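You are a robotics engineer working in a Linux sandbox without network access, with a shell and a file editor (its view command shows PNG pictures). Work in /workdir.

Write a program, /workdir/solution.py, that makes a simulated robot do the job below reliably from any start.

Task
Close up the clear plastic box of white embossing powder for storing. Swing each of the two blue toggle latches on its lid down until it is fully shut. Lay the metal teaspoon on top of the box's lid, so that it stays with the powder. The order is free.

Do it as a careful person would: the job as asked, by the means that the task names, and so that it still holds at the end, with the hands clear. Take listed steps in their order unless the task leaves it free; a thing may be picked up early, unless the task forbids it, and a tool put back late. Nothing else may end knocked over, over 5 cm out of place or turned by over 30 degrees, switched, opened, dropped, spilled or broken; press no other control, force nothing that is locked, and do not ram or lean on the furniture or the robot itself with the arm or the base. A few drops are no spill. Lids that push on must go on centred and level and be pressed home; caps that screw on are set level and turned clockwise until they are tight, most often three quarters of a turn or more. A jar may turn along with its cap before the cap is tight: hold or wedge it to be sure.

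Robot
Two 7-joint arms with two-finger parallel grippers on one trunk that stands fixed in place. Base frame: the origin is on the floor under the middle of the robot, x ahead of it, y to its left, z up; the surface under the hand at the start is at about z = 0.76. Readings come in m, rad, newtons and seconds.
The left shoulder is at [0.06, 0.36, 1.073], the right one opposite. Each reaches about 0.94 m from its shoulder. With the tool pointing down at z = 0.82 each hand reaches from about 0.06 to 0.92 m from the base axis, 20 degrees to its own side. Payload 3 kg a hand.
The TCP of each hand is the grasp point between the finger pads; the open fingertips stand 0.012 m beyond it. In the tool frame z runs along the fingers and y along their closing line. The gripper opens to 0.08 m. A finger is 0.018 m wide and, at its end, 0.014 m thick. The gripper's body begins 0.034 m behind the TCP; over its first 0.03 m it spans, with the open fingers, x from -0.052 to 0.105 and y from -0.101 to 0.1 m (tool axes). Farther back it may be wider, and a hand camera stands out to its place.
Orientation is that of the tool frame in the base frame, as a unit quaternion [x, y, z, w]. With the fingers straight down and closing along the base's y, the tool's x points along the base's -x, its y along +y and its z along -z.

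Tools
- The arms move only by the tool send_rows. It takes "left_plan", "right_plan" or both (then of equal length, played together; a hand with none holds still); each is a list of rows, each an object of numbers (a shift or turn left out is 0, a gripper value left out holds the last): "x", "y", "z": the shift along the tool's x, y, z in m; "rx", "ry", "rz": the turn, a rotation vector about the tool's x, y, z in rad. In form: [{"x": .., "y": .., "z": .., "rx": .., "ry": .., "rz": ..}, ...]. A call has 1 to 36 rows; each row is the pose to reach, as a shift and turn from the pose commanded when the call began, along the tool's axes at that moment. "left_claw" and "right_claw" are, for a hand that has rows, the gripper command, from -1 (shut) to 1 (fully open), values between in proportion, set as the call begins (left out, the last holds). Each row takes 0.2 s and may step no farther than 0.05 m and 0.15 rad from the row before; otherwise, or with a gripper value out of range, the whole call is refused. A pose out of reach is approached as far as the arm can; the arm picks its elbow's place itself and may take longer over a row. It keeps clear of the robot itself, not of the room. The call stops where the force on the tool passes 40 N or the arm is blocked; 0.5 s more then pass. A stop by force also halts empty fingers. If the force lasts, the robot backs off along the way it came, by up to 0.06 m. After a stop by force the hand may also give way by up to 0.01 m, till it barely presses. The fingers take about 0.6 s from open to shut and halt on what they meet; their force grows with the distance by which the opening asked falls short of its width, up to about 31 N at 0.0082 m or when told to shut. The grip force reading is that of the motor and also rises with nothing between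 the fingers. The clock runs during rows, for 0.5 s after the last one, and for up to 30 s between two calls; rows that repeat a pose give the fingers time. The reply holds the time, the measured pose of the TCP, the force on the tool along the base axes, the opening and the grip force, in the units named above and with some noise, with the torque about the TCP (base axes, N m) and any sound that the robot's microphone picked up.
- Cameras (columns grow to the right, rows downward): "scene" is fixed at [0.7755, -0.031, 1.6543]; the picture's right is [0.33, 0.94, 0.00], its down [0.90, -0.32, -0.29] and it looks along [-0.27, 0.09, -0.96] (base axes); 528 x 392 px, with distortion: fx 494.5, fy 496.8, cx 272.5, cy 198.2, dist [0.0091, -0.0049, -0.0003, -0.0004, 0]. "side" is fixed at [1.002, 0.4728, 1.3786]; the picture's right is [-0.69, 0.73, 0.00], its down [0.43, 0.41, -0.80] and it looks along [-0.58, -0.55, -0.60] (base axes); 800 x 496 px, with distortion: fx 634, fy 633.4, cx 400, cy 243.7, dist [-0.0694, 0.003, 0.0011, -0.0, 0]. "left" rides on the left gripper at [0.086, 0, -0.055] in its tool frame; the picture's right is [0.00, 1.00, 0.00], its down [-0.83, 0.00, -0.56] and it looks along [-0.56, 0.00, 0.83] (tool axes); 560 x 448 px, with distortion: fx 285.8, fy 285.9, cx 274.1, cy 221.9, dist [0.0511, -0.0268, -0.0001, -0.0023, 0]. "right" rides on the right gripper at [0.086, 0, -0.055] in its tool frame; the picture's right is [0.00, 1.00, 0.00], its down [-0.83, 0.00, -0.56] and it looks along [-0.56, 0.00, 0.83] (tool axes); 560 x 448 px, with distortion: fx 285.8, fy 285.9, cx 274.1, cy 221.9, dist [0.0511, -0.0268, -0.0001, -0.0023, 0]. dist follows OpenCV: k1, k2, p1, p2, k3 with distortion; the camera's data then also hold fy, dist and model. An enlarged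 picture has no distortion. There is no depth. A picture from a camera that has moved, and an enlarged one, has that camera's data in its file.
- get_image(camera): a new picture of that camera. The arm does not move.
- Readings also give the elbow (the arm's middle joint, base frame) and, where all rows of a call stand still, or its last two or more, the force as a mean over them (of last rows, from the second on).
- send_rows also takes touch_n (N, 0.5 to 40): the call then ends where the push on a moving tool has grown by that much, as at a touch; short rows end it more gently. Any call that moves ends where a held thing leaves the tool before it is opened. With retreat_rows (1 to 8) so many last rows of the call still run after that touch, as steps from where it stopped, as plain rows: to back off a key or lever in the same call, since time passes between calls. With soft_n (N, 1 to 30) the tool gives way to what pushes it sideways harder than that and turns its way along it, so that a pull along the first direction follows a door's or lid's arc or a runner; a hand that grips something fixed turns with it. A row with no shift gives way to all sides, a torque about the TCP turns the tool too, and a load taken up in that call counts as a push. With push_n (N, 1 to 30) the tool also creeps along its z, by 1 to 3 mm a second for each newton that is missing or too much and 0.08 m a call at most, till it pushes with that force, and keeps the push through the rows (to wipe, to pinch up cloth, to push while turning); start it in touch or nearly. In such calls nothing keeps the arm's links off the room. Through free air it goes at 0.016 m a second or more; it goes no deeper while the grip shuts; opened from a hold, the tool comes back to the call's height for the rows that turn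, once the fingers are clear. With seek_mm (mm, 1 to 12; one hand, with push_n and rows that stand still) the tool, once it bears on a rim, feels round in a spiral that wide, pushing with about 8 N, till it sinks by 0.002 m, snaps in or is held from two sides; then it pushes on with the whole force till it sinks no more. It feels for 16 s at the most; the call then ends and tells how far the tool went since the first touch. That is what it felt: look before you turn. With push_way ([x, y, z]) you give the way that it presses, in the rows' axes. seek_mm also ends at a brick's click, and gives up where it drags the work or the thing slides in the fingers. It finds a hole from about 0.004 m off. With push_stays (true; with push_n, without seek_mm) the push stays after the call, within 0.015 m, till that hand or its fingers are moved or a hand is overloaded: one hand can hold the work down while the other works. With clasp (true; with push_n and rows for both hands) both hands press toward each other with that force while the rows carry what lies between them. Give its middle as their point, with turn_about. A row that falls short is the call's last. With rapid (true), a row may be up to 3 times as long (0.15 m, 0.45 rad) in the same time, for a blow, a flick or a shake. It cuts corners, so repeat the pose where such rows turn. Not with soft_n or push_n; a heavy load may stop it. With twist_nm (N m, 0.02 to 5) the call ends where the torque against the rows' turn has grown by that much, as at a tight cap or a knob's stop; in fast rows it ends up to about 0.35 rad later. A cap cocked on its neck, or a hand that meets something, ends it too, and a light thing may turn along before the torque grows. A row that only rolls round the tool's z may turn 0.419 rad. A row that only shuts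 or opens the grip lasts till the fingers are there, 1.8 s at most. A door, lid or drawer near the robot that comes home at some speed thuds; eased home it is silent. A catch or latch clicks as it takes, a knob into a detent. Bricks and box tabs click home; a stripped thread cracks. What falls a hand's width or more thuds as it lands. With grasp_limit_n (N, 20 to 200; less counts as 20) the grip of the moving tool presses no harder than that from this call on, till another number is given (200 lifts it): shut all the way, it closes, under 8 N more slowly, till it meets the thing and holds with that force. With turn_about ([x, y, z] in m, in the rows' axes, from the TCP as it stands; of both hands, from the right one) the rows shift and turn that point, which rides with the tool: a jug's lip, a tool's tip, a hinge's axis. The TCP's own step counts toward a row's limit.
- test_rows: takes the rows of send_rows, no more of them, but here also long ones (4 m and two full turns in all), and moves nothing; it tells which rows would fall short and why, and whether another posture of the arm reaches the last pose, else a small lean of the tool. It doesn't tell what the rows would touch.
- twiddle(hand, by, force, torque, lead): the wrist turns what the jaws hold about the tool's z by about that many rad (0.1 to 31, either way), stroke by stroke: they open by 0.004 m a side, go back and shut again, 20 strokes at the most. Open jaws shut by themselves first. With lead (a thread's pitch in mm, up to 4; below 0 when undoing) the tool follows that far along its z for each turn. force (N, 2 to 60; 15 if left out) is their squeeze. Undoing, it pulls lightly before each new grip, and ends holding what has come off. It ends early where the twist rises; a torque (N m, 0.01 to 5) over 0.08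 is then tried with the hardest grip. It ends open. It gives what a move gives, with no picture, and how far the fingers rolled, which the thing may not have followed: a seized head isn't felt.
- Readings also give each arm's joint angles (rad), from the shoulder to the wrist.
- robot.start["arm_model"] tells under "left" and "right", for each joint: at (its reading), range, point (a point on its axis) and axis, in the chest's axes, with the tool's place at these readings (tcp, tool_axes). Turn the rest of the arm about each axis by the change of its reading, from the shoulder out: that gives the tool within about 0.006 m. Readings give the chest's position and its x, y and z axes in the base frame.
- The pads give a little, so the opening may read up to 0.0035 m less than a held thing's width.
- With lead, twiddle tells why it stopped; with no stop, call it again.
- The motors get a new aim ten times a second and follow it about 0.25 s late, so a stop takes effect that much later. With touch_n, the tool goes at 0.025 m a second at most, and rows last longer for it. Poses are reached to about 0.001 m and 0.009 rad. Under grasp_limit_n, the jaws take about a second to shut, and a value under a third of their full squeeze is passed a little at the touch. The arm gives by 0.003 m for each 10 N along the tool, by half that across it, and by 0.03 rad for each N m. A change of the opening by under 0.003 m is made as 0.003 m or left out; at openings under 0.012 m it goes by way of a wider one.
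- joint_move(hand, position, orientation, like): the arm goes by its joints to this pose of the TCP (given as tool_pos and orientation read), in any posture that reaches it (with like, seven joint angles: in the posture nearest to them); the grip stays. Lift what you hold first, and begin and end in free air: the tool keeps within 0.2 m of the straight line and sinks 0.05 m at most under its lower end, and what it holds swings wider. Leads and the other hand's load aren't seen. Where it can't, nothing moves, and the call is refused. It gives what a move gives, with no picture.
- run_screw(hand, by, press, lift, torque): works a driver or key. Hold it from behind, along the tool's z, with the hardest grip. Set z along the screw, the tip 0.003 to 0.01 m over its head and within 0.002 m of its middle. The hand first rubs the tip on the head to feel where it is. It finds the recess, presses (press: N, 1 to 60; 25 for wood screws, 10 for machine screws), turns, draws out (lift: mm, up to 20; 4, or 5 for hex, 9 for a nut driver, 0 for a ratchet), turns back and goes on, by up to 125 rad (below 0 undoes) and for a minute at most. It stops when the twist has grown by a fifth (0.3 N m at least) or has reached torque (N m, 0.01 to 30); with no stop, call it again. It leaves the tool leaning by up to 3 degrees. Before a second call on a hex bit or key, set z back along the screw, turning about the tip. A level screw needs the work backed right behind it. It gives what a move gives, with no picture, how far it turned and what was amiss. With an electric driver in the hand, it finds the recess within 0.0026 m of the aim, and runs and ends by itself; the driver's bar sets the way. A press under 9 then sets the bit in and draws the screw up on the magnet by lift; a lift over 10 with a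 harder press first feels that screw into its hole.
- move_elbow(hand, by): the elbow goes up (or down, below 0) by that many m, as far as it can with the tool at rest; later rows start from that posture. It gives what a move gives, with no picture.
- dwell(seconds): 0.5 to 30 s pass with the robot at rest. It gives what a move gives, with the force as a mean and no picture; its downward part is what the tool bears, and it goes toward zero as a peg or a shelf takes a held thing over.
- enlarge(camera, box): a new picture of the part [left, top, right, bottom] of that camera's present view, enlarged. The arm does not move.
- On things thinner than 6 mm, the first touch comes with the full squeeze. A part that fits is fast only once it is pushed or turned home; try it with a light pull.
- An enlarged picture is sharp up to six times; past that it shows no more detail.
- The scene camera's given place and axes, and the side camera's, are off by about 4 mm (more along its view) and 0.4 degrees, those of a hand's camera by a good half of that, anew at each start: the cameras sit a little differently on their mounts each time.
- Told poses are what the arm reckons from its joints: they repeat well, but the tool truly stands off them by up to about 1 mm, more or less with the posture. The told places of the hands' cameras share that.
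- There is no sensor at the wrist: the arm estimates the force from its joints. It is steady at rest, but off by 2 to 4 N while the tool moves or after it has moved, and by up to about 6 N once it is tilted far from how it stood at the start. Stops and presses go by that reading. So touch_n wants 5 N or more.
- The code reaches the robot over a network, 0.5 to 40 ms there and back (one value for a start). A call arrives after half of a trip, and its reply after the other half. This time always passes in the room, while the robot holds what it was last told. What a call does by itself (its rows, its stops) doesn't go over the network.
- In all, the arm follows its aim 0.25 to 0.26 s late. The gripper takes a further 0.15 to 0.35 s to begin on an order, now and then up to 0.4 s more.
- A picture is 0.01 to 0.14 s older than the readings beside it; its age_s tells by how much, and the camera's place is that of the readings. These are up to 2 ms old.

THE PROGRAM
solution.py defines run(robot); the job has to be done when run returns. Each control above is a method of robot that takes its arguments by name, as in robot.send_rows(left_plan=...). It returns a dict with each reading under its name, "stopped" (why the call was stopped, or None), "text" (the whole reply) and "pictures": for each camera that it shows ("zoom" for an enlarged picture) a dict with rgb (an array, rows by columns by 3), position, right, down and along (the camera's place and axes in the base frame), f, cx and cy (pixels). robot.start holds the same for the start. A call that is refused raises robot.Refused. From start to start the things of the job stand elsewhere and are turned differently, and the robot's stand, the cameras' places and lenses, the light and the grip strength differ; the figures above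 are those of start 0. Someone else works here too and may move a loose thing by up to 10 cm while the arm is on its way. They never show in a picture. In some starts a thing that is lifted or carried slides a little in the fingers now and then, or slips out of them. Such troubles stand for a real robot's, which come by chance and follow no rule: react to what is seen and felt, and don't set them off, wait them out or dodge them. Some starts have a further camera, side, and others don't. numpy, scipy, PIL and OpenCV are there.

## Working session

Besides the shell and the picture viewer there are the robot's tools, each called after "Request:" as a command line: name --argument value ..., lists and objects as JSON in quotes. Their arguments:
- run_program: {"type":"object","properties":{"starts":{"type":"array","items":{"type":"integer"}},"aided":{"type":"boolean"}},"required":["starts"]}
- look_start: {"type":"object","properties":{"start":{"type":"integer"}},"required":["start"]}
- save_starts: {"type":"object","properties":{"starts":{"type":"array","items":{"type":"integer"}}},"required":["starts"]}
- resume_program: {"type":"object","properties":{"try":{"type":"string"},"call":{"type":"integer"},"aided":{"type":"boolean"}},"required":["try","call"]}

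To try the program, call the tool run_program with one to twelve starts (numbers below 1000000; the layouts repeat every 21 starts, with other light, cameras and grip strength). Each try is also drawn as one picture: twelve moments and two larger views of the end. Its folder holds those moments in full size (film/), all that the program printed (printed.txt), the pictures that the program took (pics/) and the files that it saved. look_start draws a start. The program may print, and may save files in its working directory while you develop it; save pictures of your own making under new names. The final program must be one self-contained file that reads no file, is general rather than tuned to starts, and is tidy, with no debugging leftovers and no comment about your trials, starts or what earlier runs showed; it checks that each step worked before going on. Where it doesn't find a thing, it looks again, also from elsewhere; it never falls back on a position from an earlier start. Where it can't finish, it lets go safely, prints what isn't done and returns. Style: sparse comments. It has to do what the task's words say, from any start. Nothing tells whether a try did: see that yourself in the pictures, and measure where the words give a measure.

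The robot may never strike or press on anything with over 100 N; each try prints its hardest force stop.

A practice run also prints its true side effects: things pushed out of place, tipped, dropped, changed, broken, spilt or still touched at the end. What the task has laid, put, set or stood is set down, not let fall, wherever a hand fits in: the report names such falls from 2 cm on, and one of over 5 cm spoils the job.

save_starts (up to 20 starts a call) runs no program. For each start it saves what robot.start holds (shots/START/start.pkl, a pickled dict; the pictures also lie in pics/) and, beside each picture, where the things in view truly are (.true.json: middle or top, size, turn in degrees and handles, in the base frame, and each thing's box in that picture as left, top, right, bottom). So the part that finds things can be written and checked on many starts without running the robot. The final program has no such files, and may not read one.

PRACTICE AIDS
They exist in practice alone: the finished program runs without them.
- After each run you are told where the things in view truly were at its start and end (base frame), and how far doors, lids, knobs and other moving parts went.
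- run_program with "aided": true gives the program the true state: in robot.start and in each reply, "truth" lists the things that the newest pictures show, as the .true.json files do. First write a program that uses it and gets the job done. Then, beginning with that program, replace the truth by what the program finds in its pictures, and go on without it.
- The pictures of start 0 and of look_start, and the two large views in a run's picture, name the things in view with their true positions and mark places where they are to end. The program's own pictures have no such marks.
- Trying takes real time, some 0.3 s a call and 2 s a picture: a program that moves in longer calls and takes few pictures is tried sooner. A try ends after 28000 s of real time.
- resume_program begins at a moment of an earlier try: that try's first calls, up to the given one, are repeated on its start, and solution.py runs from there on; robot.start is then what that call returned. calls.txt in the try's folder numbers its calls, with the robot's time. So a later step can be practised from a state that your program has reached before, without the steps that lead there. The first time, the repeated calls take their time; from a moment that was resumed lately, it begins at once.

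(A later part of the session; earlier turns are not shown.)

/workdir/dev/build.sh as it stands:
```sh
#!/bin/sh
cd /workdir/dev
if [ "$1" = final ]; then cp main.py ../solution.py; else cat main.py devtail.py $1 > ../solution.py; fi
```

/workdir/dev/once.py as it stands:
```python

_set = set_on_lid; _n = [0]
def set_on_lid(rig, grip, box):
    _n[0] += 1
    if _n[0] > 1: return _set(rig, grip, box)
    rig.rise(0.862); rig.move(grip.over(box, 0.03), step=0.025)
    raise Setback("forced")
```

Request:
run_program --starts '[5]' --aided true

```text
start 5: the program ran to its end; ended at 112 s after 78 calls; force stops 0; side effects: none; picture: runs/030_start5/film.png
truly, at the start (base frame, m): right powder box latch middle [0.724, -0.069, 0.821], turned to 100.0 degrees (shut 0.0, open 100.0); left powder box latch middle [0.637, 0.103, 0.821], turned to 100.0 degrees (shut 0.0, open 100.0); teaspoon middle [0.34, -0.038, 0.767], turned -123.0 degrees; powder box lid middle [0.681, 0.017, 0.815], turned -63.0 degrees; large clear stamp middle [0.595, -0.205, 0.769], turned -82.0 degrees; heat tool switch middle [0.678, -0.277, 0.792], turned to -0.0 degrees (shut 0.0, open -22.0); heat tool middle [0.712, -0.3, 0.792], turned 10.0 degrees; anti-static powder brush middle [0.742, -0.131, 0.778], turned 13.0 degrees; craft mat middle [0.75, -0.15, 0.761], turned -90.0 degrees; wire stand middle [0.777, -0.289, 0.773], turned to -0.0 degrees (shut 0.0, open 62.0); cross-lock tweezers middle [0.757, -0.391, 0.77], turned -6.0 degrees; tweezer arm middle [0.739, -0.397, 0.768], turned to -0.0 degrees (shut 0.0, open 4.0); brush cap middle [0.748, -0.077, 0.774], turned 13.0 degrees; powder tray middle [0.665, 0.27, 0.77], turned -4.0 degrees; embossing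 powder box middle [0.681, 0.017, 0.789], turned -63.0 degrees; heart tag middle [0.803, -0.144, 0.763], turned -69.0 degrees
truly, at the end (base frame, m): right powder box latch middle [0.722, -0.065, 0.811], turned to -0.0 degrees (shut 0.0, open 100.0); left powder box latch middle [0.64, 0.101, 0.811], turned to -0.0 degrees (shut 0.0, open 100.0); teaspoon middle [0.685, 0.01, 0.826], turned -66.0 degrees; powder box lid middle [0.681, 0.018, 0.815], turned -64.0 degrees; piece of twine middle [0.541, 0.518, 0.761]; scrap paper middle [0.675, 0.42, 0.76], its own corners [[0.598, 0.468, 0.76], [0.604, 0.364, 0.76], [0.752, 0.371, 0.76], [0.746, 0.476, 0.76]], 100% lying open; dust cloth middle [0.665, 0.595, 0.761], its own corners [[0.592, 0.68, 0.761], [0.579, 0.523, 0.764], [0.735, 0.509, 0.764], [0.749, 0.667, 0.762]], 100% lying open; heat tool switch middle [0.678, -0.277, 0.792], turned to -0.0 degrees (shut 0.0, open -22.0); heat tool middle [0.712, -0.3, 0.792], turned 10.0 degrees; tweezer arm middle [0.739, -0.397, 0.768], turned to -0.0 degrees (shut 0.0, open 4.0); cross-lock tweezers middle [0.757, -0.391, 0.77], turned -6.0 degrees; powder tray middle [0.665, 0.27, 0.77], turned -4.0 degrees; gel pen middle [0.603, -0.725, 0.764], turned -92.0 degrees; heat tool cord middle [0.768, -0.554, 0.768]; large clear stamp middle [0.595, -0.205, 0.769], turned -82.0 degrees; wire stand middle [0.777, -0.289, 0.773], turned to -0.0 degrees (shut 0.0, open 62.0)
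truly, parts that move: right powder box latch turns from 0 (shut) to 100 (open) degrees: 100 at the start, -0 to 100 on the way, -0 at the end; left powder box latch turns from 0 (shut) to 100 (open) degrees: 100 at the start, -0 to 100 on the way, -0 at the end; heat tool switch turns from 0 (shut) to -22 (open) degrees: -0 at the start, -0 to -0 on the way, -0 at the end; wire stand turns from 0 (shut) to 62 (open) degrees: -0 at the start, -0 to -0 on the way, -0 at the end; tweezer arm turns from 0 (shut) to 4 (open) degrees: -0 at the start, -0 to -0 on the way, -0 at the end
Setback: forced.
Setback: the spoon is not where it was.
Setback: the spoon slipped out.
Setback: the spoon is not where it was.
Done: both latches are shut and the spoon lies on the lid.
```

```bash
cd /workdir/dev; grep -n "SETBACK forced" -A8 ../runs/030_start5/log.txt | head -9 | cut -c1-200; ./build.sh final; cmp main.py ../solution.py && echo same; grep -n "open(\|truth\|print(" ../solution.py
```

```text
45:SETBACK forced
46-move t=41.4 {} l [0.6809 0.0181 0.8884] err [ 0.1 -0.5 -1.6] w0.0061 F[ 0.7 -1.  -1.2]  
47-SETBACK stopped in row 14 (left hand): the held thing left the tool; the commanded pose 
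48-move t=44.8 {'step': 0.025} l [ 0.3483 -0.0322  0.8619] err [ 4.  -0.2 -0.1] w0.0000 F[ 0.4 -0.4  0. ] stopped in row 14 (left hand): the held thing left the tool; the commanded pose is now the 
49-move t=45.5 {} l [ 0.3483 -0.0321  0.8903] err [0.2 0.  0.3] w0.0000 F[0.3 0.4 0. ]  
50-move t=49.6 {'claw': 1} l [0.4998 0.4798 0.9999] err [-0.2 -0.2 -0.1] w0.0799 F[-1.7  0.1 -1.2] r [ 0.4998 -0.4795  1.0005] err [-0.2  0.5  0.5] w0.0799 F[ 0.4 -0.3 -1.9]  
51-look scene
52-  find_boxes (0.6920 0.0138 0.8097 -63.6 s0.96) 0.4s
53:SETBACK forced
same
511:            print(f"Setback: {setback}.")
782:        print(f"Not done: {' and '.join(undone)} ({trouble}).")
786:        print(f"The hands are not parked ({trouble}).")
788:        print("Done: both latches are shut and the spoon lies on the lid.")
```

Request:
run_program --starts '[135,136,137,138,139,140,141,142,143,144,145,146]'

```text
start 135: the program ran to its end; ended at 56 s after 39 calls; force stops 0; side effects: none; picture: runs/031_start135/film.png
truly, at the start (base frame, m): right powder box latch middle [0.774, -0.069, 0.821], turned to 100.0 degrees (shut 0.0, open 100.0); left powder box latch middle [0.687, 0.103, 0.821], turned to 100.0 degrees (shut 0.0, open 100.0); teaspoon middle [0.473, 0.37, 0.767], turned -120.0 degrees; powder box lid middle [0.731, 0.017, 0.815], turned -63.0 degrees; large clear stamp middle [0.645, -0.205, 0.769], turned -82.0 degrees; powder tray middle [0.715, 0.27, 0.77], turned -4.0 degrees; heat tool switch middle [0.728, -0.277, 0.792], turned to -0.0 degrees (shut 0.0, open -22.0); piece of twine middle [0.591, 0.518, 0.761]; heat tool middle [0.762, -0.3, 0.792], turned 10.0 degrees; scrap paper middle [0.725, 0.42, 0.76], its own corners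 [[0.648, 0.468, 0.76], [0.654, 0.364, 0.76], [0.802, 0.371, 0.76], [0.796, 0.476, 0.76]], 100% lying open; anti-static powder brush middle [0.792, -0.131, 0.778], turned 13.0 degrees; embossing powder box middle [0.731, 0.017, 0.789], turned -63.0 degrees; craft mat middle [0.8, -0.15, 0.761], turned -90.0 degrees; brush cap middle [0.798, -0.077, 0.774], turned 13.0 degrees; wire stand middle [0.827, -0.289, 0.773], turned to -0.0 degrees (shut 0.0, open 62.0); heart tag middle [0.853, -0.144, 0.763], turned -69.0 degrees
truly, at the end (base frame, m): right powder box latch middle [0.772, -0.065, 0.811], turned to -0.0 degrees (shut 0.0, open 100.0); left powder box latch middle [0.689, 0.1, 0.811], turned to -0.0 degrees (shut 0.0, open 100.0); teaspoon middle [0.733, 0.013, 0.826], turned -63.0 degrees; powder box lid middle [0.731, 0.017, 0.815], turned -63.0 degrees; piece of twine middle [0.591, 0.518, 0.761]; scrap paper middle [0.725, 0.42, 0.76], its own corners [[0.648, 0.468, 0.76], [0.654, 0.364, 0.76], [0.802, 0.371, 0.76], [0.796, 0.476, 0.76]], 100% lying open; dust cloth middle [0.715, 0.595, 0.761], its own corners [[0.642, 0.68, 0.761], [0.629, 0.523, 0.764], [0.785, 0.509, 0.764], [0.799, 0.667, 0.762]], 100% lying open; heat tool switch middle [0.728, -0.277, 0.792], turned to -0.0 degrees (shut 0.0, open -22.0); heat tool middle [0.762, -0.3, 0.792], turned 10.0 degrees; gel pen middle [0.653, -0.725, 0.764], turned -92.0 degrees; tweezer arm middle [0.789, -0.397, 0.768], turned to -0.0 degrees (shut 0.0, open 4.0); powder tray middle [0.715, 0.27, 0.77], turned -4.0 degrees; cross-lock tweezers middle [0.807, -0.391, 0.77], turned -6.0 degrees; large clear stamp middle [0.645, -0.205, 0.769], turned -82.0 degrees; heat tool cord middle [0.818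, -0.554, 0.768]; gel pen middle [0.757, -0.739, 0.764], turned -83.0 degrees
truly, parts that move: right powder box latch turns from 0 (shut) to 100 (open) degrees: 100 at the start, -0 to 100 on the way, -0 at the end; left powder box latch turns from 0 (shut) to 100 (open) degrees: 100 at the start, -0 to 100 on the way, -0 at the end; heat tool switch turns from 0 (shut) to -22 (open) degrees: -0 at the start, -0 to -0 on the way, -0 at the end; wire stand turns from 0 (shut) to 62 (open) degrees: -0 at the start, -0 to -0 on the way, -0 at the end; tweezer arm turns from 0 (shut) to 4 (open) degrees: -0 at the start, -0 to -0 on the way, -0 at the end
Done: both latches are shut and the spoon lies on the lid.

start 136: the program ran to its end; ended at 57 s after 40 calls; force stops 0; side effects: none; picture: runs/031_start136/film.png
truly, at the start (base frame, m): right powder box latch middle [0.724, -0.119, 0.821], turned to 100.0 degrees (shut 0.0, open 100.0); left powder box latch middle [0.637, 0.053, 0.821], turned to 100.0 degrees (shut 0.0, open 100.0); teaspoon middle [0.351, 0.165, 0.767], turned -178.0 degrees; powder box lid middle [0.681, -0.033, 0.815], turned -63.0 degrees; large clear stamp middle [0.595, -0.255, 0.769], turned -82.0 degrees; heat tool switch middle [0.678, -0.327, 0.792], turned to -0.0 degrees (shut 0.0, open -22.0); powder tray middle [0.665, 0.22, 0.77], turned -4.0 degrees; heat tool middle [0.712, -0.35, 0.792], turned 10.0 degrees; scrap paper middle [0.675, 0.37, 0.76], its own corners [[0.598, 0.418, 0.76], [0.604, 0.314, 0.76], [0.752, 0.321, 0.76], [0.746, 0.426, 0.76]], 100% lying open; anti-static powder brush middle [0.742, -0.181, 0.778], turned 13.0 degrees; craft mat middle [0.75, -0.2, 0.761],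 turned -90.0 degrees; brush cap middle [0.748, -0.127, 0.774], turned 13.0 degrees; piece of twine middle [0.541, 0.468, 0.761]; embossing powder box middle [0.681, -0.033, 0.789], turned -63.0 degrees; wire stand middle [0.777, -0.339, 0.773], turned to -0.0 degrees (shut 0.0, open 62.0); heart tag middle [0.803, -0.194, 0.763], turned -69.0 degrees
truly, at the end (base frame, m): right powder box latch middle [0.722, -0.116, 0.811], turned to -0.0 degrees (shut 0.0, open 100.0); left powder box latch middle [0.639, 0.05, 0.811], turned to -0.0 degrees (shut 0.0, open 100.0); teaspoon middle [0.682, -0.033, 0.826], turned -64.0 degrees; powder box lid middle [0.681, -0.033, 0.815], turned -64.0 degrees; piece of twine middle [0.541, 0.468, 0.761]; dust cloth middle [0.665, 0.545, 0.761], its own corners [[0.592, 0.63, 0.761], [0.579, 0.473, 0.764], [0.735, 0.459, 0.764], [0.749, 0.617, 0.762]], 100% lying open; heat tool switch middle [0.678, -0.327, 0.792], turned to -0.0 degrees (shut 0.0, open -22.0); scrap paper middle [0.675, 0.37, 0.76], its own corners [[0.598, 0.418, 0.76], [0.604, 0.314, 0.76], [0.752, 0.321, 0.76], [0.746, 0.426, 0.76]], 100% lying open; heat tool middle [0.712, -0.35, 0.792], turned 10.0 degrees; tweezer arm middle [0.739, -0.447, 0.768], turned to -0.0 degrees (shut 0.0, open 4.0); large clear stamp middle [0.595, -0.255, 0.769], turned -82.0 degrees; cross-lock tweezers middle [0.757, -0.441, 0.77], turned -6.0 degrees; heat tool cord middle [0.768, -0.604, 0.768]; gift box lid middle [0.81, 0.56, 0.794], turned -82.0 degrees; wire stand middle [0.777, -0.339, 0.773], turned to -0.0 degrees (shut 0.0, open 62.0); powder tray middle [0.665, 0.22, 0.77], turned -4.0 degrees
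truly, parts that move: right powder box latch turns from 0 (shut) to 100 (open) degrees: 100 at the start, -0 to 100 on the way, -0 at the end; left powder box latch turns from 0 (shut) to 100 (open) degrees: 100 at the start, -0 to 100 on the way, -0 at the end; heat tool switch turns from 0 (shut) to -22 (open) degrees: -0 at the start, -0 to -0 on the way, -0 at the end; wire stand turns from 0 (shut) to 62 (open) degrees: -0 at the start, -0 to -0 on the way, -0 at the end; tweezer arm turns from 0 (shut) to 4 (open) degrees: -0 at the start, -0 to -0 on the way, -0 at the end
Done: both latches are shut and the spoon lies on the lid.

start 137: the program ran to its end; ended at 65 s after 46 calls; force stops 0; side effects: none; picture: runs/031_start137/film.png
truly, at the start (base frame, m): right powder box latch middle [0.724, -0.119, 0.821], turned to 100.0 degrees (shut 0.0, open 100.0); left powder box latch middle [0.637, 0.053, 0.821], turned to 100.0 degrees (shut 0.0, open 100.0); teaspoon middle [0.382, -0.303, 0.767], turned -48.0 degrees; powder box lid middle [0.681, -0.033, 0.815], turned -63.0 degrees; powder tray middle [0.665, 0.22, 0.77], turned -4.0 degrees; scrap paper middle [0.675, 0.37, 0.76], its own corners [[0.598, 0.418, 0.76], [0.604, 0.314, 0.76], [0.752, 0.321, 0.76], [0.746, 0.426, 0.76]], 100% lying open; large clear stamp middle [0.595, -0.255, 0.769], turned -82.0 degrees; heat tool switch middle [0.678, -0.327, 0.792], turned to -0.0 degrees (shut 0.0, open -22.0); piece of twine middle [0.541, 0.468, 0.761]; embossing powder box middle [0.681, -0.033, 0.789], turned -63.0 degrees; heat tool middle [0.712, -0.35, 0.792], turned 10.0 degrees; card front middle [0.85, 0.22, 0.76], turned -86.0 degrees; anti-static powder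 brush middle [0.742, -0.181, 0.778], turned 13.0 degrees; craft mat middle [0.75, -0.2, 0.761], turned -90.0 degrees; dust cloth middle [0.665, 0.545, 0.761], its own corners [[0.592, 0.63, 0.761], [0.579, 0.473, 0.764], [0.735, 0.459, 0.764], [0.749, 0.617, 0.762]], 100% lying open; wire stand middle [0.777, -0.339, 0.773], turned to -0.0 degrees (shut 0.0, open 62.0)
truly, at the end (base frame, m): right powder box latch middle [0.721, -0.116, 0.811], turned to -0.0 degrees (shut 0.0, open 100.0); left powder box latch middle [0.639, 0.051, 0.811], turned to -0.0 degrees (shut 0.0, open 100.0); teaspoon middle [0.681, -0.034, 0.826], turned -64.0 degrees; powder box lid middle [0.68, -0.032, 0.815], turned -64.0 degrees; piece of twine middle [0.541, 0.468, 0.761]; dust cloth middle [0.665, 0.545, 0.761], its own corners [[0.592, 0.63, 0.761], [0.579, 0.473, 0.764], [0.735, 0.459, 0.764], [0.749, 0.617, 0.762]], 100% lying open; heat tool switch middle [0.678, -0.327, 0.792], turned to -0.0 degrees (shut 0.0, open -22.0); scrap paper middle [0.675, 0.37, 0.76], its own corners [[0.598, 0.418, 0.76], [0.604, 0.314, 0.76], [0.752, 0.321, 0.76], [0.746, 0.426, 0.76]], 100% lying open; heat tool middle [0.712, -0.35, 0.792], turned 10.0 degrees; large clear stamp middle [0.595, -0.255, 0.769], turned -82.0 degrees; tweezer arm middle [0.739, -0.447, 0.768], turned to -0.0 degrees (shut 0.0, open 4.0); cross-lock tweezers middle [0.757, -0.441, 0.77], turned -6.0 degrees; heat tool cord middle [0.768, -0.604, 0.768]; gift box lid middle [0.81, 0.56, 0.794], turned -82.0 degrees; wire stand middle [0.777, -0.339, 0.773], turned to -0.0 degrees (shut 0.0, open 62.0); powder tray middle [0.665, 0.22, 0.77], turned -4.0 degrees
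truly, parts that move: right powder box latch turns from 0 (shut) to 100 (open) degrees: 100 at the start, -0 to 100 on the way, -0 at the end; left powder box latch turns from 0 (shut) to 100 (open) degrees: 100 at the start, 0 to 100 on the way, -0 at the end; heat tool switch turns from 0 (shut) to -22 (open) degrees: -0 at the start, -0 to -0 on the way, -0 at the end; wire stand turns from 0 (shut) to 62 (open) degrees: -0 at the start, -0 to -0 on the way, -0 at the end; tweezer arm turns from 0 (shut) to 4 (open) degrees: -0 at the start, -0 to -0 on the way, -0 at the end
Done: both latches are shut and the spoon lies on the lid.

start 138: the program ran to its end; ended at 59 s after 39 calls; force stops 0; side effects: none; picture: runs/031_start138/film.png
truly, at the start (base frame, m): right powder box latch middle [0.724, -0.019, 0.821], turned to 100.0 degrees (shut 0.0, open 100.0); left powder box latch middle [0.637, 0.153, 0.821], turned to 100.0 degrees (shut 0.0, open 100.0); teaspoon middle [0.377, 0.077, 0.767], turned -160.0 degrees; powder box lid middle [0.681, 0.067, 0.815], turned -63.0 degrees; powder tray middle [0.665, 0.32, 0.77], turned -4.0 degrees; large clear stamp middle [0.595, -0.155, 0.769], turned -82.0 degrees; heat tool switch middle [0.678, -0.227, 0.792], turned to -0.0 degrees (shut 0.0, open -22.0); scrap paper middle [0.675, 0.47, 0.76], its own corners [[0.598, 0.518, 0.76], [0.604, 0.414, 0.76], [0.752, 0.421, 0.76], [0.746, 0.526, 0.76]], 100% lying open; anti-static powder brush middle [0.742, -0.081, 0.778], turned 13.0 degrees; heat tool middle [0.712, -0.25, 0.792], turned 10.0 degrees; embossing powder box middle [0.681, 0.067, 0.789], turned -63.0 degrees; brush cap middle [0.748, -0.027, 0.774], turned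 13.0 degrees; craft mat middle [0.75, -0.1, 0.761], turned -90.0 degrees; card front middle [0.85, 0.32, 0.76], turned -86.0 degrees; piece of twine middle [0.541, 0.568, 0.761]; wire stand middle [0.777, -0.239, 0.773], turned to -0.0 degrees (shut 0.0, open 62.0)
truly, at the end (base frame, m): right powder box latch middle [0.722, -0.016, 0.811], turned to -0.0 degrees (shut 0.0, open 100.0); left powder box latch middle [0.64, 0.15, 0.811], turned to -0.0 degrees (shut 0.0, open 100.0); teaspoon middle [0.681, 0.069, 0.826], turned -64.0 degrees; powder box lid middle [0.681, 0.067, 0.815], turned -64.0 degrees; piece of twine middle [0.541, 0.568, 0.761]; scrap paper middle [0.675, 0.47, 0.76], its own corners [[0.598, 0.518, 0.76], [0.604, 0.414, 0.76], [0.752, 0.421, 0.76], [0.746, 0.526, 0.76]], 100% lying open; gel pen middle [0.603, -0.675, 0.764], turned -92.0 degrees; powder tray middle [0.665, 0.32, 0.77], turned -4.0 degrees; dust cloth middle [0.665, 0.645, 0.761], its own corners [[0.592, 0.73, 0.761], [0.579, 0.573, 0.764], [0.735, 0.559, 0.764], [0.749, 0.717, 0.762]], 100% lying open; heat tool cord middle [0.768, -0.504, 0.768]; tweezer arm middle [0.739, -0.347, 0.768], turned to -0.0 degrees (shut 0.0, open 4.0); cross-lock tweezers middle [0.757, -0.341, 0.77], turned -6.0 degrees; heat tool middle [0.712, -0.25, 0.792], turned 10.0 degrees; heat tool switch middle [0.678, -0.227, 0.792], turned to -0.0 degrees (shut 0.0, open -22.0); gel pen middle [0.707, -0.689, 0.764], turned -83.0 degrees; card strip middle [0.55, -0.8, 0.76], turned -87.0 degrees
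truly, parts that move: right powder box latch turns from 0 (shut) to 100 (open) degrees: 100 at the start, -0 to 100 on the way, -0 at the end; left powder box latch turns from 0 (shut) to 100 (open) degrees: 100 at the start, -0 to 100 on the way, -0 at the end; heat tool switch turns from 0 (shut) to -22 (open) degrees: -0 at the start, -0 to -0 on the way, -0 at the end; wire stand turns from 0 (shut) to 62 (open) degrees: -0 at the start, -0 to -0 on the way, -0 at the end; tweezer arm turns from 0 (shut) to 4 (open) degrees: -0 at the start, -0 to -0 on the way, -0 at the end
Done: both latches are shut and the spoon lies on the lid.

start 139: the program ran to its end; ended at 69 s after 51 calls; force stops 0; side effects: none; picture: runs/031_start139/film.png
truly, at the start (base frame, m): right powder box latch middle [0.724, -0.069, 0.821], turned to 100.0 degrees (shut 0.0, open 100.0); left powder box latch middle [0.637, 0.103, 0.821], turned to 100.0 degrees (shut 0.0, open 100.0); teaspoon middle [0.432, 0.074, 0.767], turned -108.0 degrees; powder box lid middle [0.681, 0.017, 0.815], turned -63.0 degrees; powder tray middle [0.665, 0.27, 0.77], turned -4.0 degrees; large clear stamp middle [0.595, -0.205, 0.769], turned -82.0 degrees; heat tool switch middle [0.678, -0.277, 0.792], turned to -0.0 degrees (shut 0.0, open -22.0); scrap paper middle [0.675, 0.42, 0.76], its own corners [[0.598, 0.468, 0.76], [0.604, 0.364, 0.76], [0.752, 0.371, 0.76], [0.746, 0.476, 0.76]], 100% lying open; heat tool middle [0.712, -0.3, 0.792], turned 10.0 degrees; anti-static powder brush middle [0.742, -0.131, 0.778], turned 13.0 degrees; embossing powder box middle [0.681, 0.017, 0.789], turned -63.0 degrees; craft mat middle [0.75, -0.15, 0.761], turned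 -90.0 degrees; piece of twine middle [0.541, 0.518, 0.761]; brush cap middle [0.748, -0.077, 0.774], turned 13.0 degrees; wire stand middle [0.777, -0.289, 0.773], turned to -0.0 degrees (shut 0.0, open 62.0); heart tag middle [0.803, -0.144, 0.763], turned -69.0 degrees
truly, at the end (base frame, m): right powder box latch middle [0.723, -0.067, 0.811], turned to -0.0 degrees (shut 0.0, open 100.0); left powder box latch middle [0.64, 0.099, 0.811], turned to -0.0 degrees (shut 0.0, open 100.0); teaspoon middle [0.685, 0.009, 0.826], turned -64.0 degrees; powder box lid middle [0.682, 0.016, 0.815], turned -63.0 degrees; piece of twine middle [0.541, 0.518, 0.761]; scrap paper middle [0.675, 0.42, 0.76], its own corners [[0.598, 0.468, 0.76], [0.604, 0.364, 0.76], [0.752, 0.371, 0.76], [0.746, 0.476, 0.76]], 100% lying open; dust cloth middle [0.665, 0.595, 0.761], its own corners [[0.592, 0.68, 0.761], [0.579, 0.523, 0.764], [0.735, 0.509, 0.764], [0.749, 0.667, 0.762]], 100% lying open; heat tool switch middle [0.678, -0.277, 0.792], turned to -0.0 degrees (shut 0.0, open -22.0); heat tool middle [0.712, -0.3, 0.792], turned 10.0 degrees; tweezer arm middle [0.739, -0.397, 0.768], turned to -0.0 degrees (shut 0.0, open 4.0); cross-lock tweezers middle [0.757, -0.391, 0.77], turned -6.0 degrees; powder tray middle [0.665, 0.27, 0.77], turned -4.0 degrees; gel pen middle [0.603, -0.725, 0.764], turned -92.0 degrees; heat tool cord middle [0.768, -0.554, 0.768]; large clear stamp middle [0.595, -0.205, 0.769], turned -82.0 degrees; gift box lid middle [0.81, 0.61, 0.794], turned -82.0 degrees
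truly, parts that move: right powder box latch turns from 0 (shut) to 100 (open) degrees: 100 at the start, -0 to 100 on the way, -0 at the end; left powder box latch turns from 0 (shut) to 100 (open) degrees: 100 at the start, -0 to 100 on the way, -0 at the end; heat tool switch turns from 0 (shut) to -22 (open) degrees: -0 at the start, -0 to -0 on the way, -0 at the end; wire stand turns from 0 (shut) to 62 (open) degrees: -0 at the start, -0 to -0 on the way, -0 at the end; tweezer arm turns from 0 (shut) to 4 (open) degrees: -0 at the start, -0 to -0 on the way, -0 at the end
Setback: the spoon slipped out.
Done: both latches are shut and the spoon lies on the lid.

start 140: the program ran to its end; ended at 56 s after 39 calls; force stops 0; side effects: none; picture: runs/031_start140/film.png
truly, at the start (base frame, m): right powder box latch middle [0.724, -0.069, 0.821], turned to 100.0 degrees (shut 0.0, open 100.0); left powder box latch middle [0.637, 0.104, 0.821], turned to 100.0 degrees (shut 0.0, open 100.0); teaspoon middle [0.353, 0.013, 0.767], turned -79.0 degrees; powder box lid middle [0.681, 0.017, 0.815], turned -63.0 degrees; heat tool switch middle [0.678, -0.277, 0.792], turned to -0.0 degrees (shut 0.0, open -22.0); heat tool middle [0.712, -0.3, 0.792], turned 10.0 degrees; powder tray middle [0.665, 0.27, 0.77], turned -4.0 degrees; large clear stamp middle [0.595, -0.205, 0.769], turned -82.0 degrees; wire stand middle [0.777, -0.289, 0.773], turned to -0.0 degrees (shut 0.0, open 62.0); anti-static powder brush middle [0.742, -0.131, 0.778], turned 13.0 degrees; scrap paper middle [0.675, 0.42, 0.76], its own corners [[0.598, 0.469, 0.76], [0.604, 0.364, 0.76], [0.752, 0.371, 0.76], [0.746, 0.476, 0.76]], 100% lying open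; cross-lock tweezers middle [0.757, -0.39, 0.77], turned -6.0 degrees; tweezer arm middle [0.739, -0.397, 0.768], turned to -0.0 degrees (shut 0.0, open 4.0); craft mat middle [0.75, -0.15, 0.761], turned -90.0 degrees; piece of twine middle [0.54, 0.518, 0.761]; brush cap middle [0.748, -0.077, 0.774], turned 13.0 degrees
truly, at the end (base frame, m): right powder box latch middle [0.722, -0.066, 0.811], turned to -0.0 degrees (shut 0.0, open 100.0); left powder box latch middle [0.639, 0.1, 0.811], turned to -0.0 degrees (shut 0.0, open 100.0); teaspoon middle [0.679, 0.018, 0.826], turned -64.0 degrees; powder box lid middle [0.681, 0.017, 0.815], turned -63.0 degrees; piece of twine middle [0.54, 0.518, 0.761]; scrap paper middle [0.675, 0.42, 0.76], its own corners [[0.598, 0.469, 0.76], [0.604, 0.364, 0.76], [0.752, 0.371, 0.76], [0.746, 0.476, 0.76]], 100% lying open; dust cloth middle [0.665, 0.595, 0.761], its own corners [[0.592, 0.68, 0.761], [0.579, 0.523, 0.764], [0.735, 0.51, 0.764], [0.749, 0.667, 0.762]], 100% lying open; heat tool switch middle [0.678, -0.277, 0.792], turned to -0.0 degrees (shut 0.0, open -22.0); heat tool middle [0.712, -0.3, 0.792], turned 10.0 degrees; tweezer arm middle [0.739, -0.397, 0.768], turned to -0.0 degrees (shut 0.0, open 4.0); cross-lock tweezers middle [0.757, -0.39, 0.77], turned -6.0 degrees; powder tray middle [0.665, 0.27, 0.77], turned -4.0 degrees; gel pen middle [0.604, -0.724, 0.764], turned -92.0 degrees; heat tool cord middle [0.768, -0.554, 0.768]; large clear stamp middle [0.595, -0.205, 0.769], turned -82.0 degrees; gift box lid middle [0.81, 0.61, 0.794], turned -82.0 degrees
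truly, parts that move: right powder box latch turns from 0 (shut) to 100 (open) degrees: 100 at the start, -0 to 100 on the way, -0 at the end; left powder box latch turns from 0 (shut) to 100 (open) degrees: 100 at the start, -0 to 100 on the way, -0 at the end; heat tool switch turns from 0 (shut) to -22 (open) degrees: -0 at the start, -0 to -0 on the way, -0 at the end; wire stand turns from 0 (shut) to 62 (open) degrees: -0 at the start, -0 to -0 on the way, -0 at the end; tweezer arm turns from 0 (shut) to 4 (open) degrees: -0 at the start, -0 to -0 on the way, -0 at the end
Done: both latches are shut and the spoon lies on the lid.

start 141: the program ran to its end; ended at 56 s after 39 calls; force stops 0; side effects: none; picture: runs/031_start141/film.png
truly, at the start (base frame, m): right powder box latch middle [0.724, -0.119, 0.821], turned to 100.0 degrees (shut 0.0, open 100.0); left powder box latch middle [0.637, 0.053, 0.821], turned to 100.0 degrees (shut 0.0, open 100.0); teaspoon middle [0.36, 0.015, 0.767], turned -105.0 degrees; powder box lid middle [0.681, -0.033, 0.815], turned -63.0 degrees; powder tray middle [0.665, 0.22, 0.77], turned -4.0 degrees; large clear stamp middle [0.595, -0.255, 0.769], turned -82.0 degrees; heat tool switch middle [0.678, -0.327, 0.792], turned to -0.0 degrees (shut 0.0, open -22.0); scrap paper middle [0.675, 0.37, 0.76], its own corners [[0.598, 0.418, 0.76], [0.604, 0.314, 0.76], [0.752, 0.321, 0.76], [0.746, 0.426, 0.76]], 100% lying open; heat tool middle [0.712, -0.35, 0.792], turned 10.0 degrees; piece of twine middle [0.541, 0.468, 0.761]; anti-static powder brush middle [0.742, -0.181, 0.778], turned 13.0 degrees; craft mat middle [0.75, -0.2, 0.761], turned -90.0 degrees; brush cap middle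 [0.748, -0.127, 0.774], turned 13.0 degrees; wire stand middle [0.777, -0.339, 0.773], turned to -0.0 degrees (shut 0.0, open 62.0); embossing powder box middle [0.681, -0.033, 0.789], turned -63.0 degrees; heart tag middle [0.803, -0.194, 0.763], turned -69.0 degrees
truly, at the end (base frame, m): right powder box latch middle [0.722, -0.116, 0.811], turned to -0.0 degrees (shut 0.0, open 100.0); left powder box latch middle [0.639, 0.05, 0.811], turned to -0.0 degrees (shut 0.0, open 100.0); teaspoon middle [0.681, -0.033, 0.826], turned -64.0 degrees; powder box lid middle [0.68, -0.033, 0.815], turned -63.0 degrees; piece of twine middle [0.541, 0.468, 0.761]; dust cloth middle [0.665, 0.545, 0.761], its own corners [[0.592, 0.63, 0.761], [0.579, 0.473, 0.764], [0.735, 0.459, 0.764], [0.749, 0.617, 0.762]], 100% lying open; heat tool switch middle [0.678, -0.327, 0.792], turned to -0.0 degrees (shut 0.0, open -22.0); scrap paper middle [0.675, 0.37, 0.76], its own corners [[0.598, 0.418, 0.76], [0.604, 0.314, 0.76], [0.752, 0.321, 0.76], [0.746, 0.426, 0.76]], 100% lying open; heat tool middle [0.712, -0.35, 0.792], turned 10.0 degrees; tweezer arm middle [0.739, -0.447, 0.768], turned to -0.0 degrees (shut 0.0, open 4.0); large clear stamp middle [0.595, -0.255, 0.769], turned -82.0 degrees; cross-lock tweezers middle [0.757, -0.441, 0.77], turned -6.0 degrees; heat tool cord middle [0.768, -0.604, 0.768]; wire stand middle [0.777, -0.339, 0.773], turned to -0.0 degrees (shut 0.0, open 62.0); powder tray middle [0.665, 0.22, 0.77], turned -4.0 degrees; gift box middle [0.81, 0.56, 0.78], turned -82.0 degrees
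truly, parts that move: right powder box latch turns from 0 (shut) to 100 (open) degrees: 100 at the start, -0 to 100 on the way, -0 at the end; left powder box latch turns from 0 (shut) to 100 (open) degrees: 100 at the start, -0 to 100 on the way, -0 at the end; heat tool switch turns from 0 (shut) to -22 (open) degrees: -0 at the start, -0 to -0 on the way, -0 at the end; wire stand turns from 0 (shut) to 62 (open) degrees: -0 at the start, -0 to -0 on the way, -0 at the end; tweezer arm turns from 0 (shut) to 4 (open) degrees: -0 at the start, -0 to -0 on the way, -0 at the end
Done: both latches are shut and the spoon lies on the lid.

start 142: the program ran to its end; ended at 78 s after 53 calls; force stops 0; side effects: none; picture: runs/031_start142/film.png
truly, at the start (base frame, m): right powder box latch middle [0.724, -0.069, 0.821], turned to 100.0 degrees (shut 0.0, open 100.0); left powder box latch middle [0.637, 0.103, 0.821], turned to 100.0 degrees (shut 0.0, open 100.0); teaspoon middle [0.336, 0.242, 0.767], turned 59.0 degrees; powder box lid middle [0.681, 0.017, 0.815], turned -63.0 degrees; large clear stamp middle [0.595, -0.205, 0.769], turned -82.0 degrees; powder tray middle [0.665, 0.27, 0.77], turned -4.0 degrees; heat tool switch middle [0.678, -0.277, 0.792], turned to -0.0 degrees (shut 0.0, open -22.0); heat tool middle [0.712, -0.3, 0.792], turned 10.0 degrees; scrap paper middle [0.675, 0.42, 0.76], its own corners [[0.598, 0.468, 0.76], [0.604, 0.364, 0.76], [0.752, 0.371, 0.76], [0.746, 0.476, 0.76]], 100% lying open; anti-static powder brush middle [0.742, -0.131, 0.778], turned 13.0 degrees; craft mat middle [0.75, -0.15, 0.761], turned -90.0 degrees; card front middle [0.85, 0.27, 0.76], turned -86.0 degrees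; wire stand middle [0.777, -0.289, 0.773], turned to -0.0 degrees (shut 0.0, open 62.0); cross-lock tweezers middle [0.757, -0.391, 0.77], turned -6.0 degrees; brush cap middle [0.748, -0.077, 0.774], turned 13.0 degrees; piece of twine middle [0.541, 0.518, 0.761]
truly, at the end (base frame, m): right powder box latch middle [0.724, -0.067, 0.811], turned to -0.0 degrees (shut 0.0, open 100.0); left powder box latch middle [0.641, 0.099, 0.811], turned to -0.0 degrees (shut 0.0, open 100.0); teaspoon middle [0.682, 0.014, 0.826], turned 116.0 degrees; powder box lid middle [0.682, 0.016, 0.815], turned -63.0 degrees; piece of twine middle [0.541, 0.518, 0.761]; scrap paper middle [0.675, 0.42, 0.76], its own corners [[0.598, 0.468, 0.76], [0.604, 0.364, 0.76], [0.752, 0.371, 0.76], [0.746, 0.476, 0.76]], 100% lying open; dust cloth middle [0.665, 0.595, 0.761], its own corners [[0.592, 0.68, 0.761], [0.579, 0.523, 0.764], [0.735, 0.509, 0.764], [0.749, 0.667, 0.762]], 100% lying open; heat tool switch middle [0.678, -0.277, 0.792], turned to -0.0 degrees (shut 0.0, open -22.0); heat tool middle [0.712, -0.3, 0.792], turned 10.0 degrees; tweezer arm middle [0.739, -0.397, 0.768], turned to -0.0 degrees (shut 0.0, open 4.0); cross-lock tweezers middle [0.757, -0.391, 0.77], turned -6.0 degrees; gel pen middle [0.603, -0.725, 0.764], turned -92.0 degrees; powder tray middle [0.665, 0.27, 0.77], turned -4.0 degrees; heat tool cord middle [0.768, -0.554, 0.768]; large clear stamp middle [0.595, -0.205, 0.769], turned -82.0 degrees; gift box lid middle [0.81, 0.61, 0.794], turned -82.0 degrees
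truly, parts that move: right powder box latch turns from 0 (shut) to 100 (open) degrees: 100 at the start, -0 to 100 on the way, -0 at the end; left powder box latch turns from 0 (shut) to 100 (open) degrees: 100 at the start, -0 to 100 on the way, -0 at the end; heat tool switch turns from 0 (shut) to -22 (open) degrees: -0 at the start, -0 to -0 on the way, -0 at the end; wire stand turns from 0 (shut) to 62 (open) degrees: -0 at the start, -0 to -0 on the way, -0 at the end; tweezer arm turns from 0 (shut) to 4 (open) degrees: -0 at the start, -0 to -0 on the way, -0 at the end
Setback: the spoon slipped out.
Done: both latches are shut and the spoon lies on the lid.

start 143: the program ran to its end; ended at 59 s after 40 calls; force stops 0; side effects: none; picture: runs/031_start143/film.png
truly, at the start (base frame, m): right powder box latch middle [0.724, -0.019, 0.821], turned to 100.0 degrees (shut 0.0, open 100.0); left powder box latch middle [0.637, 0.153, 0.821], turned to 100.0 degrees (shut 0.0, open 100.0); teaspoon middle [0.289, 0.14, 0.767], turned 176.0 degrees; powder box lid middle [0.681, 0.067, 0.815], turned -63.0 degrees; large clear stamp middle [0.595, -0.155, 0.769], turned -82.0 degrees; powder tray middle [0.665, 0.32, 0.77], turned -4.0 degrees; heat tool switch middle [0.678, -0.227, 0.792], turned to -0.0 degrees (shut 0.0, open -22.0); heat tool middle [0.712, -0.25, 0.792], turned 10.0 degrees; anti-static powder brush middle [0.742, -0.081, 0.778], turned 13.0 degrees; embossing powder box middle [0.681, 0.067, 0.789], turned -63.0 degrees; scrap paper middle [0.675, 0.47, 0.76], its own corners [[0.598, 0.518, 0.76], [0.604, 0.414, 0.76], [0.752, 0.421, 0.76], [0.746, 0.526, 0.76]], 100% lying open; craft mat middle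 [0.75, -0.1, 0.761], turned -90.0 degrees; brush cap middle [0.748, -0.027, 0.774], turned 13.0 degrees; wire stand middle [0.777, -0.239, 0.773], turned to -0.0 degrees (shut 0.0, open 62.0); cross-lock tweezers middle [0.757, -0.341, 0.77], turned -6.0 degrees; tweezer arm middle [0.739, -0.347, 0.768], turned to -0.0 degrees (shut 0.0, open 4.0)
truly, at the end (base frame, m): right powder box latch middle [0.721, -0.015, 0.811], turned to -0.0 degrees (shut 0.0, open 100.0); left powder box latch middle [0.638, 0.15, 0.811], turned to -0.0 degrees (shut 0.0, open 100.0); teaspoon middle [0.677, 0.073, 0.826], turned 117.0 degrees; powder box lid middle [0.68, 0.067, 0.815], turned -63.0 degrees; piece of twine middle [0.541, 0.568, 0.761]; scrap paper middle [0.675, 0.47, 0.76], its own corners [[0.598, 0.518, 0.76], [0.604, 0.414, 0.76], [0.752, 0.421, 0.76], [0.746, 0.526, 0.76]], 100% lying open; gel pen middle [0.603, -0.675, 0.764], turned -92.0 degrees; powder tray middle [0.665, 0.32, 0.77], turned -4.0 degrees; dust cloth middle [0.665, 0.645, 0.761], its own corners [[0.592, 0.73, 0.761], [0.579, 0.573, 0.764], [0.735, 0.559, 0.764], [0.749, 0.717, 0.762]], 100% lying open; heat tool cord middle [0.768, -0.504, 0.768]; tweezer arm middle [0.739, -0.347, 0.768], turned to -0.0 degrees (shut 0.0, open 4.0); cross-lock tweezers middle [0.757, -0.341, 0.77], turned -6.0 degrees; heat tool middle [0.712, -0.25, 0.792], turned 10.0 degrees; heat tool switch middle [0.678, -0.227, 0.792], turned to -0.0 degrees (shut 0.0, open -22.0); gel pen middle [0.707, -0.689, 0.764], turned -83.0 degrees; card strip middle [0.55, -0.8, 0.76], turned -87.0 degrees
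truly, parts that move: right powder box latch turns from 0 (shut) to 100 (open) degrees: 100 at the start, -0 to 100 on the way, -0 at the end; left powder box latch turns from 0 (shut) to 100 (open) degrees: 100 at the start, -0 to 100 on the way, -0 at the end; heat tool switch turns from 0 (shut) to -22 (open) degrees: -0 at the start, -0 to -0 on the way, -0 at the end; wire stand turns from 0 (shut) to 62 (open) degrees: -0 at the start, -0 to -0 on the way, -0 at the end; tweezer arm turns from 0 (shut) to 4 (open) degrees: -0 at the start, -0 to -0 on the way, -0 at the end
Done: both latches are shut and the spoon lies on the lid.

start 144: the program ran to its end; ended at 54 s after 39 calls; force stops 0; side effects: none; picture: runs/031_start144/film.png
truly, at the start (base frame, m): right powder box latch middle [0.774, -0.119, 0.821], turned to 100.0 degrees (shut 0.0, open 100.0); left powder box latch middle [0.687, 0.053, 0.821], turned to 100.0 degrees (shut 0.0, open 100.0); teaspoon middle [0.436, -0.228, 0.767], turned 47.0 degrees; powder box lid middle [0.731, -0.033, 0.815], turned -63.0 degrees; powder tray middle [0.715, 0.22, 0.77], turned -4.0 degrees; large clear stamp middle [0.645, -0.255, 0.769], turned -82.0 degrees; scrap paper middle [0.725, 0.37, 0.76], its own corners [[0.648, 0.418, 0.76], [0.654, 0.314, 0.76], [0.802, 0.321, 0.76], [0.796, 0.426, 0.76]], 100% lying open; heat tool switch middle [0.728, -0.327, 0.792], turned to -0.0 degrees (shut 0.0, open -22.0); embossing powder box middle [0.731, -0.033, 0.789], turned -63.0 degrees; piece of twine middle [0.591, 0.468, 0.761]; heat tool middle [0.762, -0.35, 0.792], turned 10.0 degrees; card front middle [0.9, 0.22, 0.76], turned -86.0 degrees; anti-static powder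 brush middle [0.792, -0.181, 0.778], turned 13.0 degrees; craft mat middle [0.8, -0.2, 0.761], turned -90.0 degrees; cross-lock tweezers middle [0.807, -0.441, 0.77], turned -6.0 degrees; brush cap middle [0.798, -0.127, 0.774], turned 13.0 degrees
truly, at the end (base frame, m): right powder box latch middle [0.772, -0.116, 0.811], turned to -0.0 degrees (shut 0.0, open 100.0); left powder box latch middle [0.689, 0.05, 0.811], turned to -0.0 degrees (shut 0.0, open 100.0); teaspoon middle [0.729, -0.026, 0.826], turned 116.0 degrees; powder box lid middle [0.73, -0.033, 0.815], turned -63.0 degrees; piece of twine middle [0.591, 0.468, 0.761]; dust cloth middle [0.715, 0.545, 0.761], its own corners [[0.642, 0.63, 0.761], [0.629, 0.473, 0.764], [0.785, 0.459, 0.764], [0.799, 0.617, 0.762]], 100% lying open; heat tool switch middle [0.728, -0.327, 0.792], turned to -0.0 degrees (shut 0.0, open -22.0); scrap paper middle [0.725, 0.37, 0.76], its own corners [[0.648, 0.418, 0.76], [0.654, 0.314, 0.76], [0.802, 0.321, 0.76], [0.796, 0.426, 0.76]], 100% lying open; heat tool middle [0.762, -0.35, 0.792], turned 10.0 degrees; large clear stamp middle [0.645, -0.255, 0.769], turned -82.0 degrees; tweezer arm middle [0.789, -0.447, 0.768], turned to -0.0 degrees (shut 0.0, open 4.0); cross-lock tweezers middle [0.807, -0.441, 0.77], turned -6.0 degrees; gel pen middle [0.653, -0.775, 0.764], turned -92.0 degrees; powder tray middle [0.715, 0.22, 0.77], turned -4.0 degrees; heat tool cord middle [0.818, -0.604, 0.768]; gift box lid middle [0.86, 0.56, 0.794], turned -82.0 degrees
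truly, parts that move: right powder box latch turns from 0 (shut) to 100 (open) degrees: 100 at the start, -0 to 100 on the way, -0 at the end; left powder box latch turns from 0 (shut) to 100 (open) degrees: 100 at the start, -0 to 100 on the way, -0 at the end; heat tool switch turns from 0 (shut) to -22 (open) degrees: -0 at the start, -0 to -0 on the way, -0 at the end; wire stand turns from 0 (shut) to 62 (open) degrees: -0 at the start, -0 to -0 on the way, -0 at the end; tweezer arm turns from 0 (shut) to 4 (open) degrees: -0 at the start, -0 to -0 on the way, -0 at the end
Done: both latches are shut and the spoon lies on the lid.

start 145: the program ran to its end; ended at 81 s after 56 calls; force stops 0; side effects: none; picture: runs/031_start145/film.png
truly, at the start (base frame, m): right powder box latch middle [0.724, -0.019, 0.821], turned to 100.0 degrees (shut 0.0, open 100.0); left powder box latch middle [0.637, 0.154, 0.821], turned to 100.0 degrees (shut 0.0, open 100.0); teaspoon middle [0.252, 0.12, 0.767], turned 87.0 degrees; powder box lid middle [0.681, 0.067, 0.815], turned -63.0 degrees; large clear stamp middle [0.595, -0.155, 0.769], turned -82.0 degrees; heat tool switch middle [0.678, -0.227, 0.792], turned to -0.0 degrees (shut 0.0, open -22.0); heat tool middle [0.712, -0.25, 0.792], turned 10.0 degrees; anti-static powder brush middle [0.742, -0.081, 0.778], turned 13.0 degrees; wire stand middle [0.777, -0.239, 0.773], turned to -0.0 degrees (shut 0.0, open 62.0); craft mat middle [0.75, -0.1, 0.761], turned -90.0 degrees; cross-lock tweezers middle [0.757, -0.34, 0.77], turned -6.0 degrees; tweezer arm middle [0.739, -0.347, 0.768], turned to -0.0 degrees (shut 0.0, open 4.0); brush cap middle [0.748, -0.027, 0.774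], turned 13.0 degrees; heart tag middle [0.803, -0.094, 0.763], turned -69.0 degrees; embossing powder box middle [0.681, 0.067, 0.789], turned -63.0 degrees; powder tray middle [0.665, 0.32, 0.77], turned -4.0 degrees
truly, at the end (base frame, m): right powder box latch middle [0.722, -0.016, 0.811], turned to -0.0 degrees (shut 0.0, open 100.0); left powder box latch middle [0.64, 0.15, 0.811], turned to -0.0 degrees (shut 0.0, open 100.0); teaspoon middle [0.682, 0.067, 0.826], turned 115.0 degrees; powder box lid middle [0.681, 0.067, 0.815], turned -64.0 degrees; piece of twine middle [0.54, 0.568, 0.761]; scrap paper middle [0.675, 0.47, 0.76], its own corners [[0.598, 0.519, 0.76], [0.604, 0.414, 0.76], [0.752, 0.421, 0.76], [0.746, 0.526, 0.76]], 100% lying open; gel pen middle [0.604, -0.674, 0.764], turned -92.0 degrees; powder tray middle [0.665, 0.32, 0.77], turned -4.0 degrees; heat tool cord middle [0.768, -0.504, 0.768]; tweezer arm middle [0.739, -0.347, 0.768], turned to -0.0 degrees (shut 0.0, open 4.0); cross-lock tweezers middle [0.757, -0.34, 0.77], turned -6.0 degrees; heat tool middle [0.712, -0.25, 0.792], turned 10.0 degrees; heat tool switch middle [0.678, -0.227, 0.792], turned to -0.0 degrees (shut 0.0, open -22.0); gel pen middle [0.708, -0.689, 0.764], turned -83.0 degrees; card strip middle [0.55, -0.8, 0.76], turned -87.0 degrees; large clear stamp middle [0.595, -0.155, 0.769], turned -82.0 degrees
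truly, parts that move: right powder box latch turns from 0 (shut) to 100 (open) degrees: 100 at the start, -0 to 100 on the way, -0 at the end; left powder box latch turns from 0 (shut) to 100 (open) degrees: 100 at the start, -0 to 100 on the way, -0 at the end; heat tool switch turns from 0 (shut) to -22 (open) degrees: -0 at the start, -0 to -0 on the way, -0 at the end; wire stand turns from 0 (shut) to 62 (open) degrees: -0 at the start, -0 to -0 on the way, -0 at the end; tweezer arm turns from 0 (shut) to 4 (open) degrees: -0 at the start, -0 to -0 on the way, -0 at the end
Setback: the spoon slipped out.
Setback: the spoon is not where it was.
Done: both latches are shut and the spoon lies on the lid.

start 146: the program ran to its end; ended at 56 s after 39 calls; force stops 0; side effects: none; picture: runs/031_start146/film.png
truly, at the start (base frame, m): right powder box latch middle [0.774, -0.069, 0.821], turned to 100.0 degrees (shut 0.0, open 100.0); left powder box latch middle [0.687, 0.103, 0.821], turned to 100.0 degrees (shut 0.0, open 100.0); teaspoon middle [0.434, -0.086, 0.767], turned 43.0 degrees; powder box lid middle [0.731, 0.017, 0.815], turned -63.0 degrees; large clear stamp middle [0.645, -0.205, 0.769], turned -82.0 degrees; heat tool switch middle [0.728, -0.277, 0.792], turned to -0.0 degrees (shut 0.0, open -22.0); heat tool middle [0.762, -0.3, 0.792], turned 10.0 degrees; powder tray middle [0.715, 0.27, 0.77], turned -4.0 degrees; anti-static powder brush middle [0.792, -0.131, 0.778], turned 13.0 degrees; cross-lock tweezers middle [0.807, -0.391, 0.77], turned -6.0 degrees; tweezer arm middle [0.789, -0.397, 0.768], turned to -0.0 degrees (shut 0.0, open 4.0); wire stand middle [0.827, -0.289, 0.773], turned to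 -0.0 degrees (shut 0.0, open 62.0); piece of twine middle [0.591, 0.518, 0.761]; craft mat middle [0.8, -0.15, 0.761], turned -90.0 degrees; scrap paper middle [0.725, 0.42, 0.76], its own corners [[0.648, 0.468, 0.76], [0.654, 0.364, 0.76], [0.802, 0.371, 0.76], [0.796, 0.476, 0.76]], 100% lying open; brush cap middle [0.798, -0.077, 0.774], turned 13.0 degrees
truly, at the end (base frame, m): right powder box latch middle [0.774, -0.066, 0.811], turned to -0.0 degrees (shut 0.0, open 100.0); left powder box latch middle [0.691, 0.099, 0.811], turned to -0.0 degrees (shut 0.0, open 100.0); teaspoon middle [0.731, 0.025, 0.826], turned 116.0 degrees; powder box lid middle [0.732, 0.016, 0.815], turned -63.0 degrees; piece of twine middle [0.591, 0.518, 0.761]; scrap paper middle [0.725, 0.42, 0.76], its own corners [[0.648, 0.468, 0.76], [0.654, 0.364, 0.76], [0.802, 0.371, 0.76], [0.796, 0.476, 0.76]], 100% lying open; dust cloth middle [0.715, 0.595, 0.761], its own corners [[0.642, 0.68, 0.761], [0.629, 0.523, 0.764], [0.785, 0.509, 0.764], [0.799, 0.667, 0.762]], 100% lying open; heat tool switch middle [0.728, -0.277, 0.792], turned to -0.0 degrees (shut 0.0, open -22.0); heat tool middle [0.762, -0.3, 0.792], turned 10.0 degrees; gel pen middle [0.653, -0.725, 0.764], turned -92.0 degrees; tweezer arm middle [0.789, -0.397, 0.768], turned to -0.0 degrees (shut 0.0, open 4.0); powder tray middle [0.715, 0.27, 0.77], turned -4.0 degrees; cross-lock tweezers middle [0.807, -0.391, 0.77], turned -6.0 degrees; large clear stamp middle [0.645, -0.205, 0.769], turned -82.0 degrees; heat tool cord middle [0.818, -0.554, 0.768]; gift box lid middle [0.86, 0.61, 0.794], turned -82.0 degrees
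truly, parts that move: right powder box latch turns from 0 (shut) to 100 (open) degrees: 100 at the start, -0 to 100 on the way, -0 at the end; left powder box latch turns from 0 (shut) to 100 (open) degrees: 100 at the start, -0 to 100 on the way, -0 at the end; heat tool switch turns from 0 (shut) to -22 (open) degrees: -0 at the start, -0 to -0 on the way, -0 at the end; tweezer arm turns from 0 (shut) to 4 (open) degrees: -0 at the start, -0 to -0 on the way, -0 at the end; wire stand turns from 0 (shut) to 62 (open) degrees: -0 at the start, -0 to -0 on the way, -0 at the end
Done: both latches are shut and the spoon lies on the lid.
```

```bash
cd /workdir/dev; ./build.sh once.py; awk '{print $4}' ../runs/031_start137/calls.txt | tr '\n' ' '
```

```text
test_rows send_rows get_image get_image send_rows get_image get_image send_rows send_rows send_rows send_rows send_rows send_rows get_image get_image send_rows get_image test_rows send_rows get_image send_rows get_image send_rows send_rows send_rows get_image send_rows send_rows send_rows get_image send_rows send_rows send_rows get_image send_rows send_rows get_image send_rows send_rows send_rows get_image send_rows send_rows send_rows get_image send_rows 
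```

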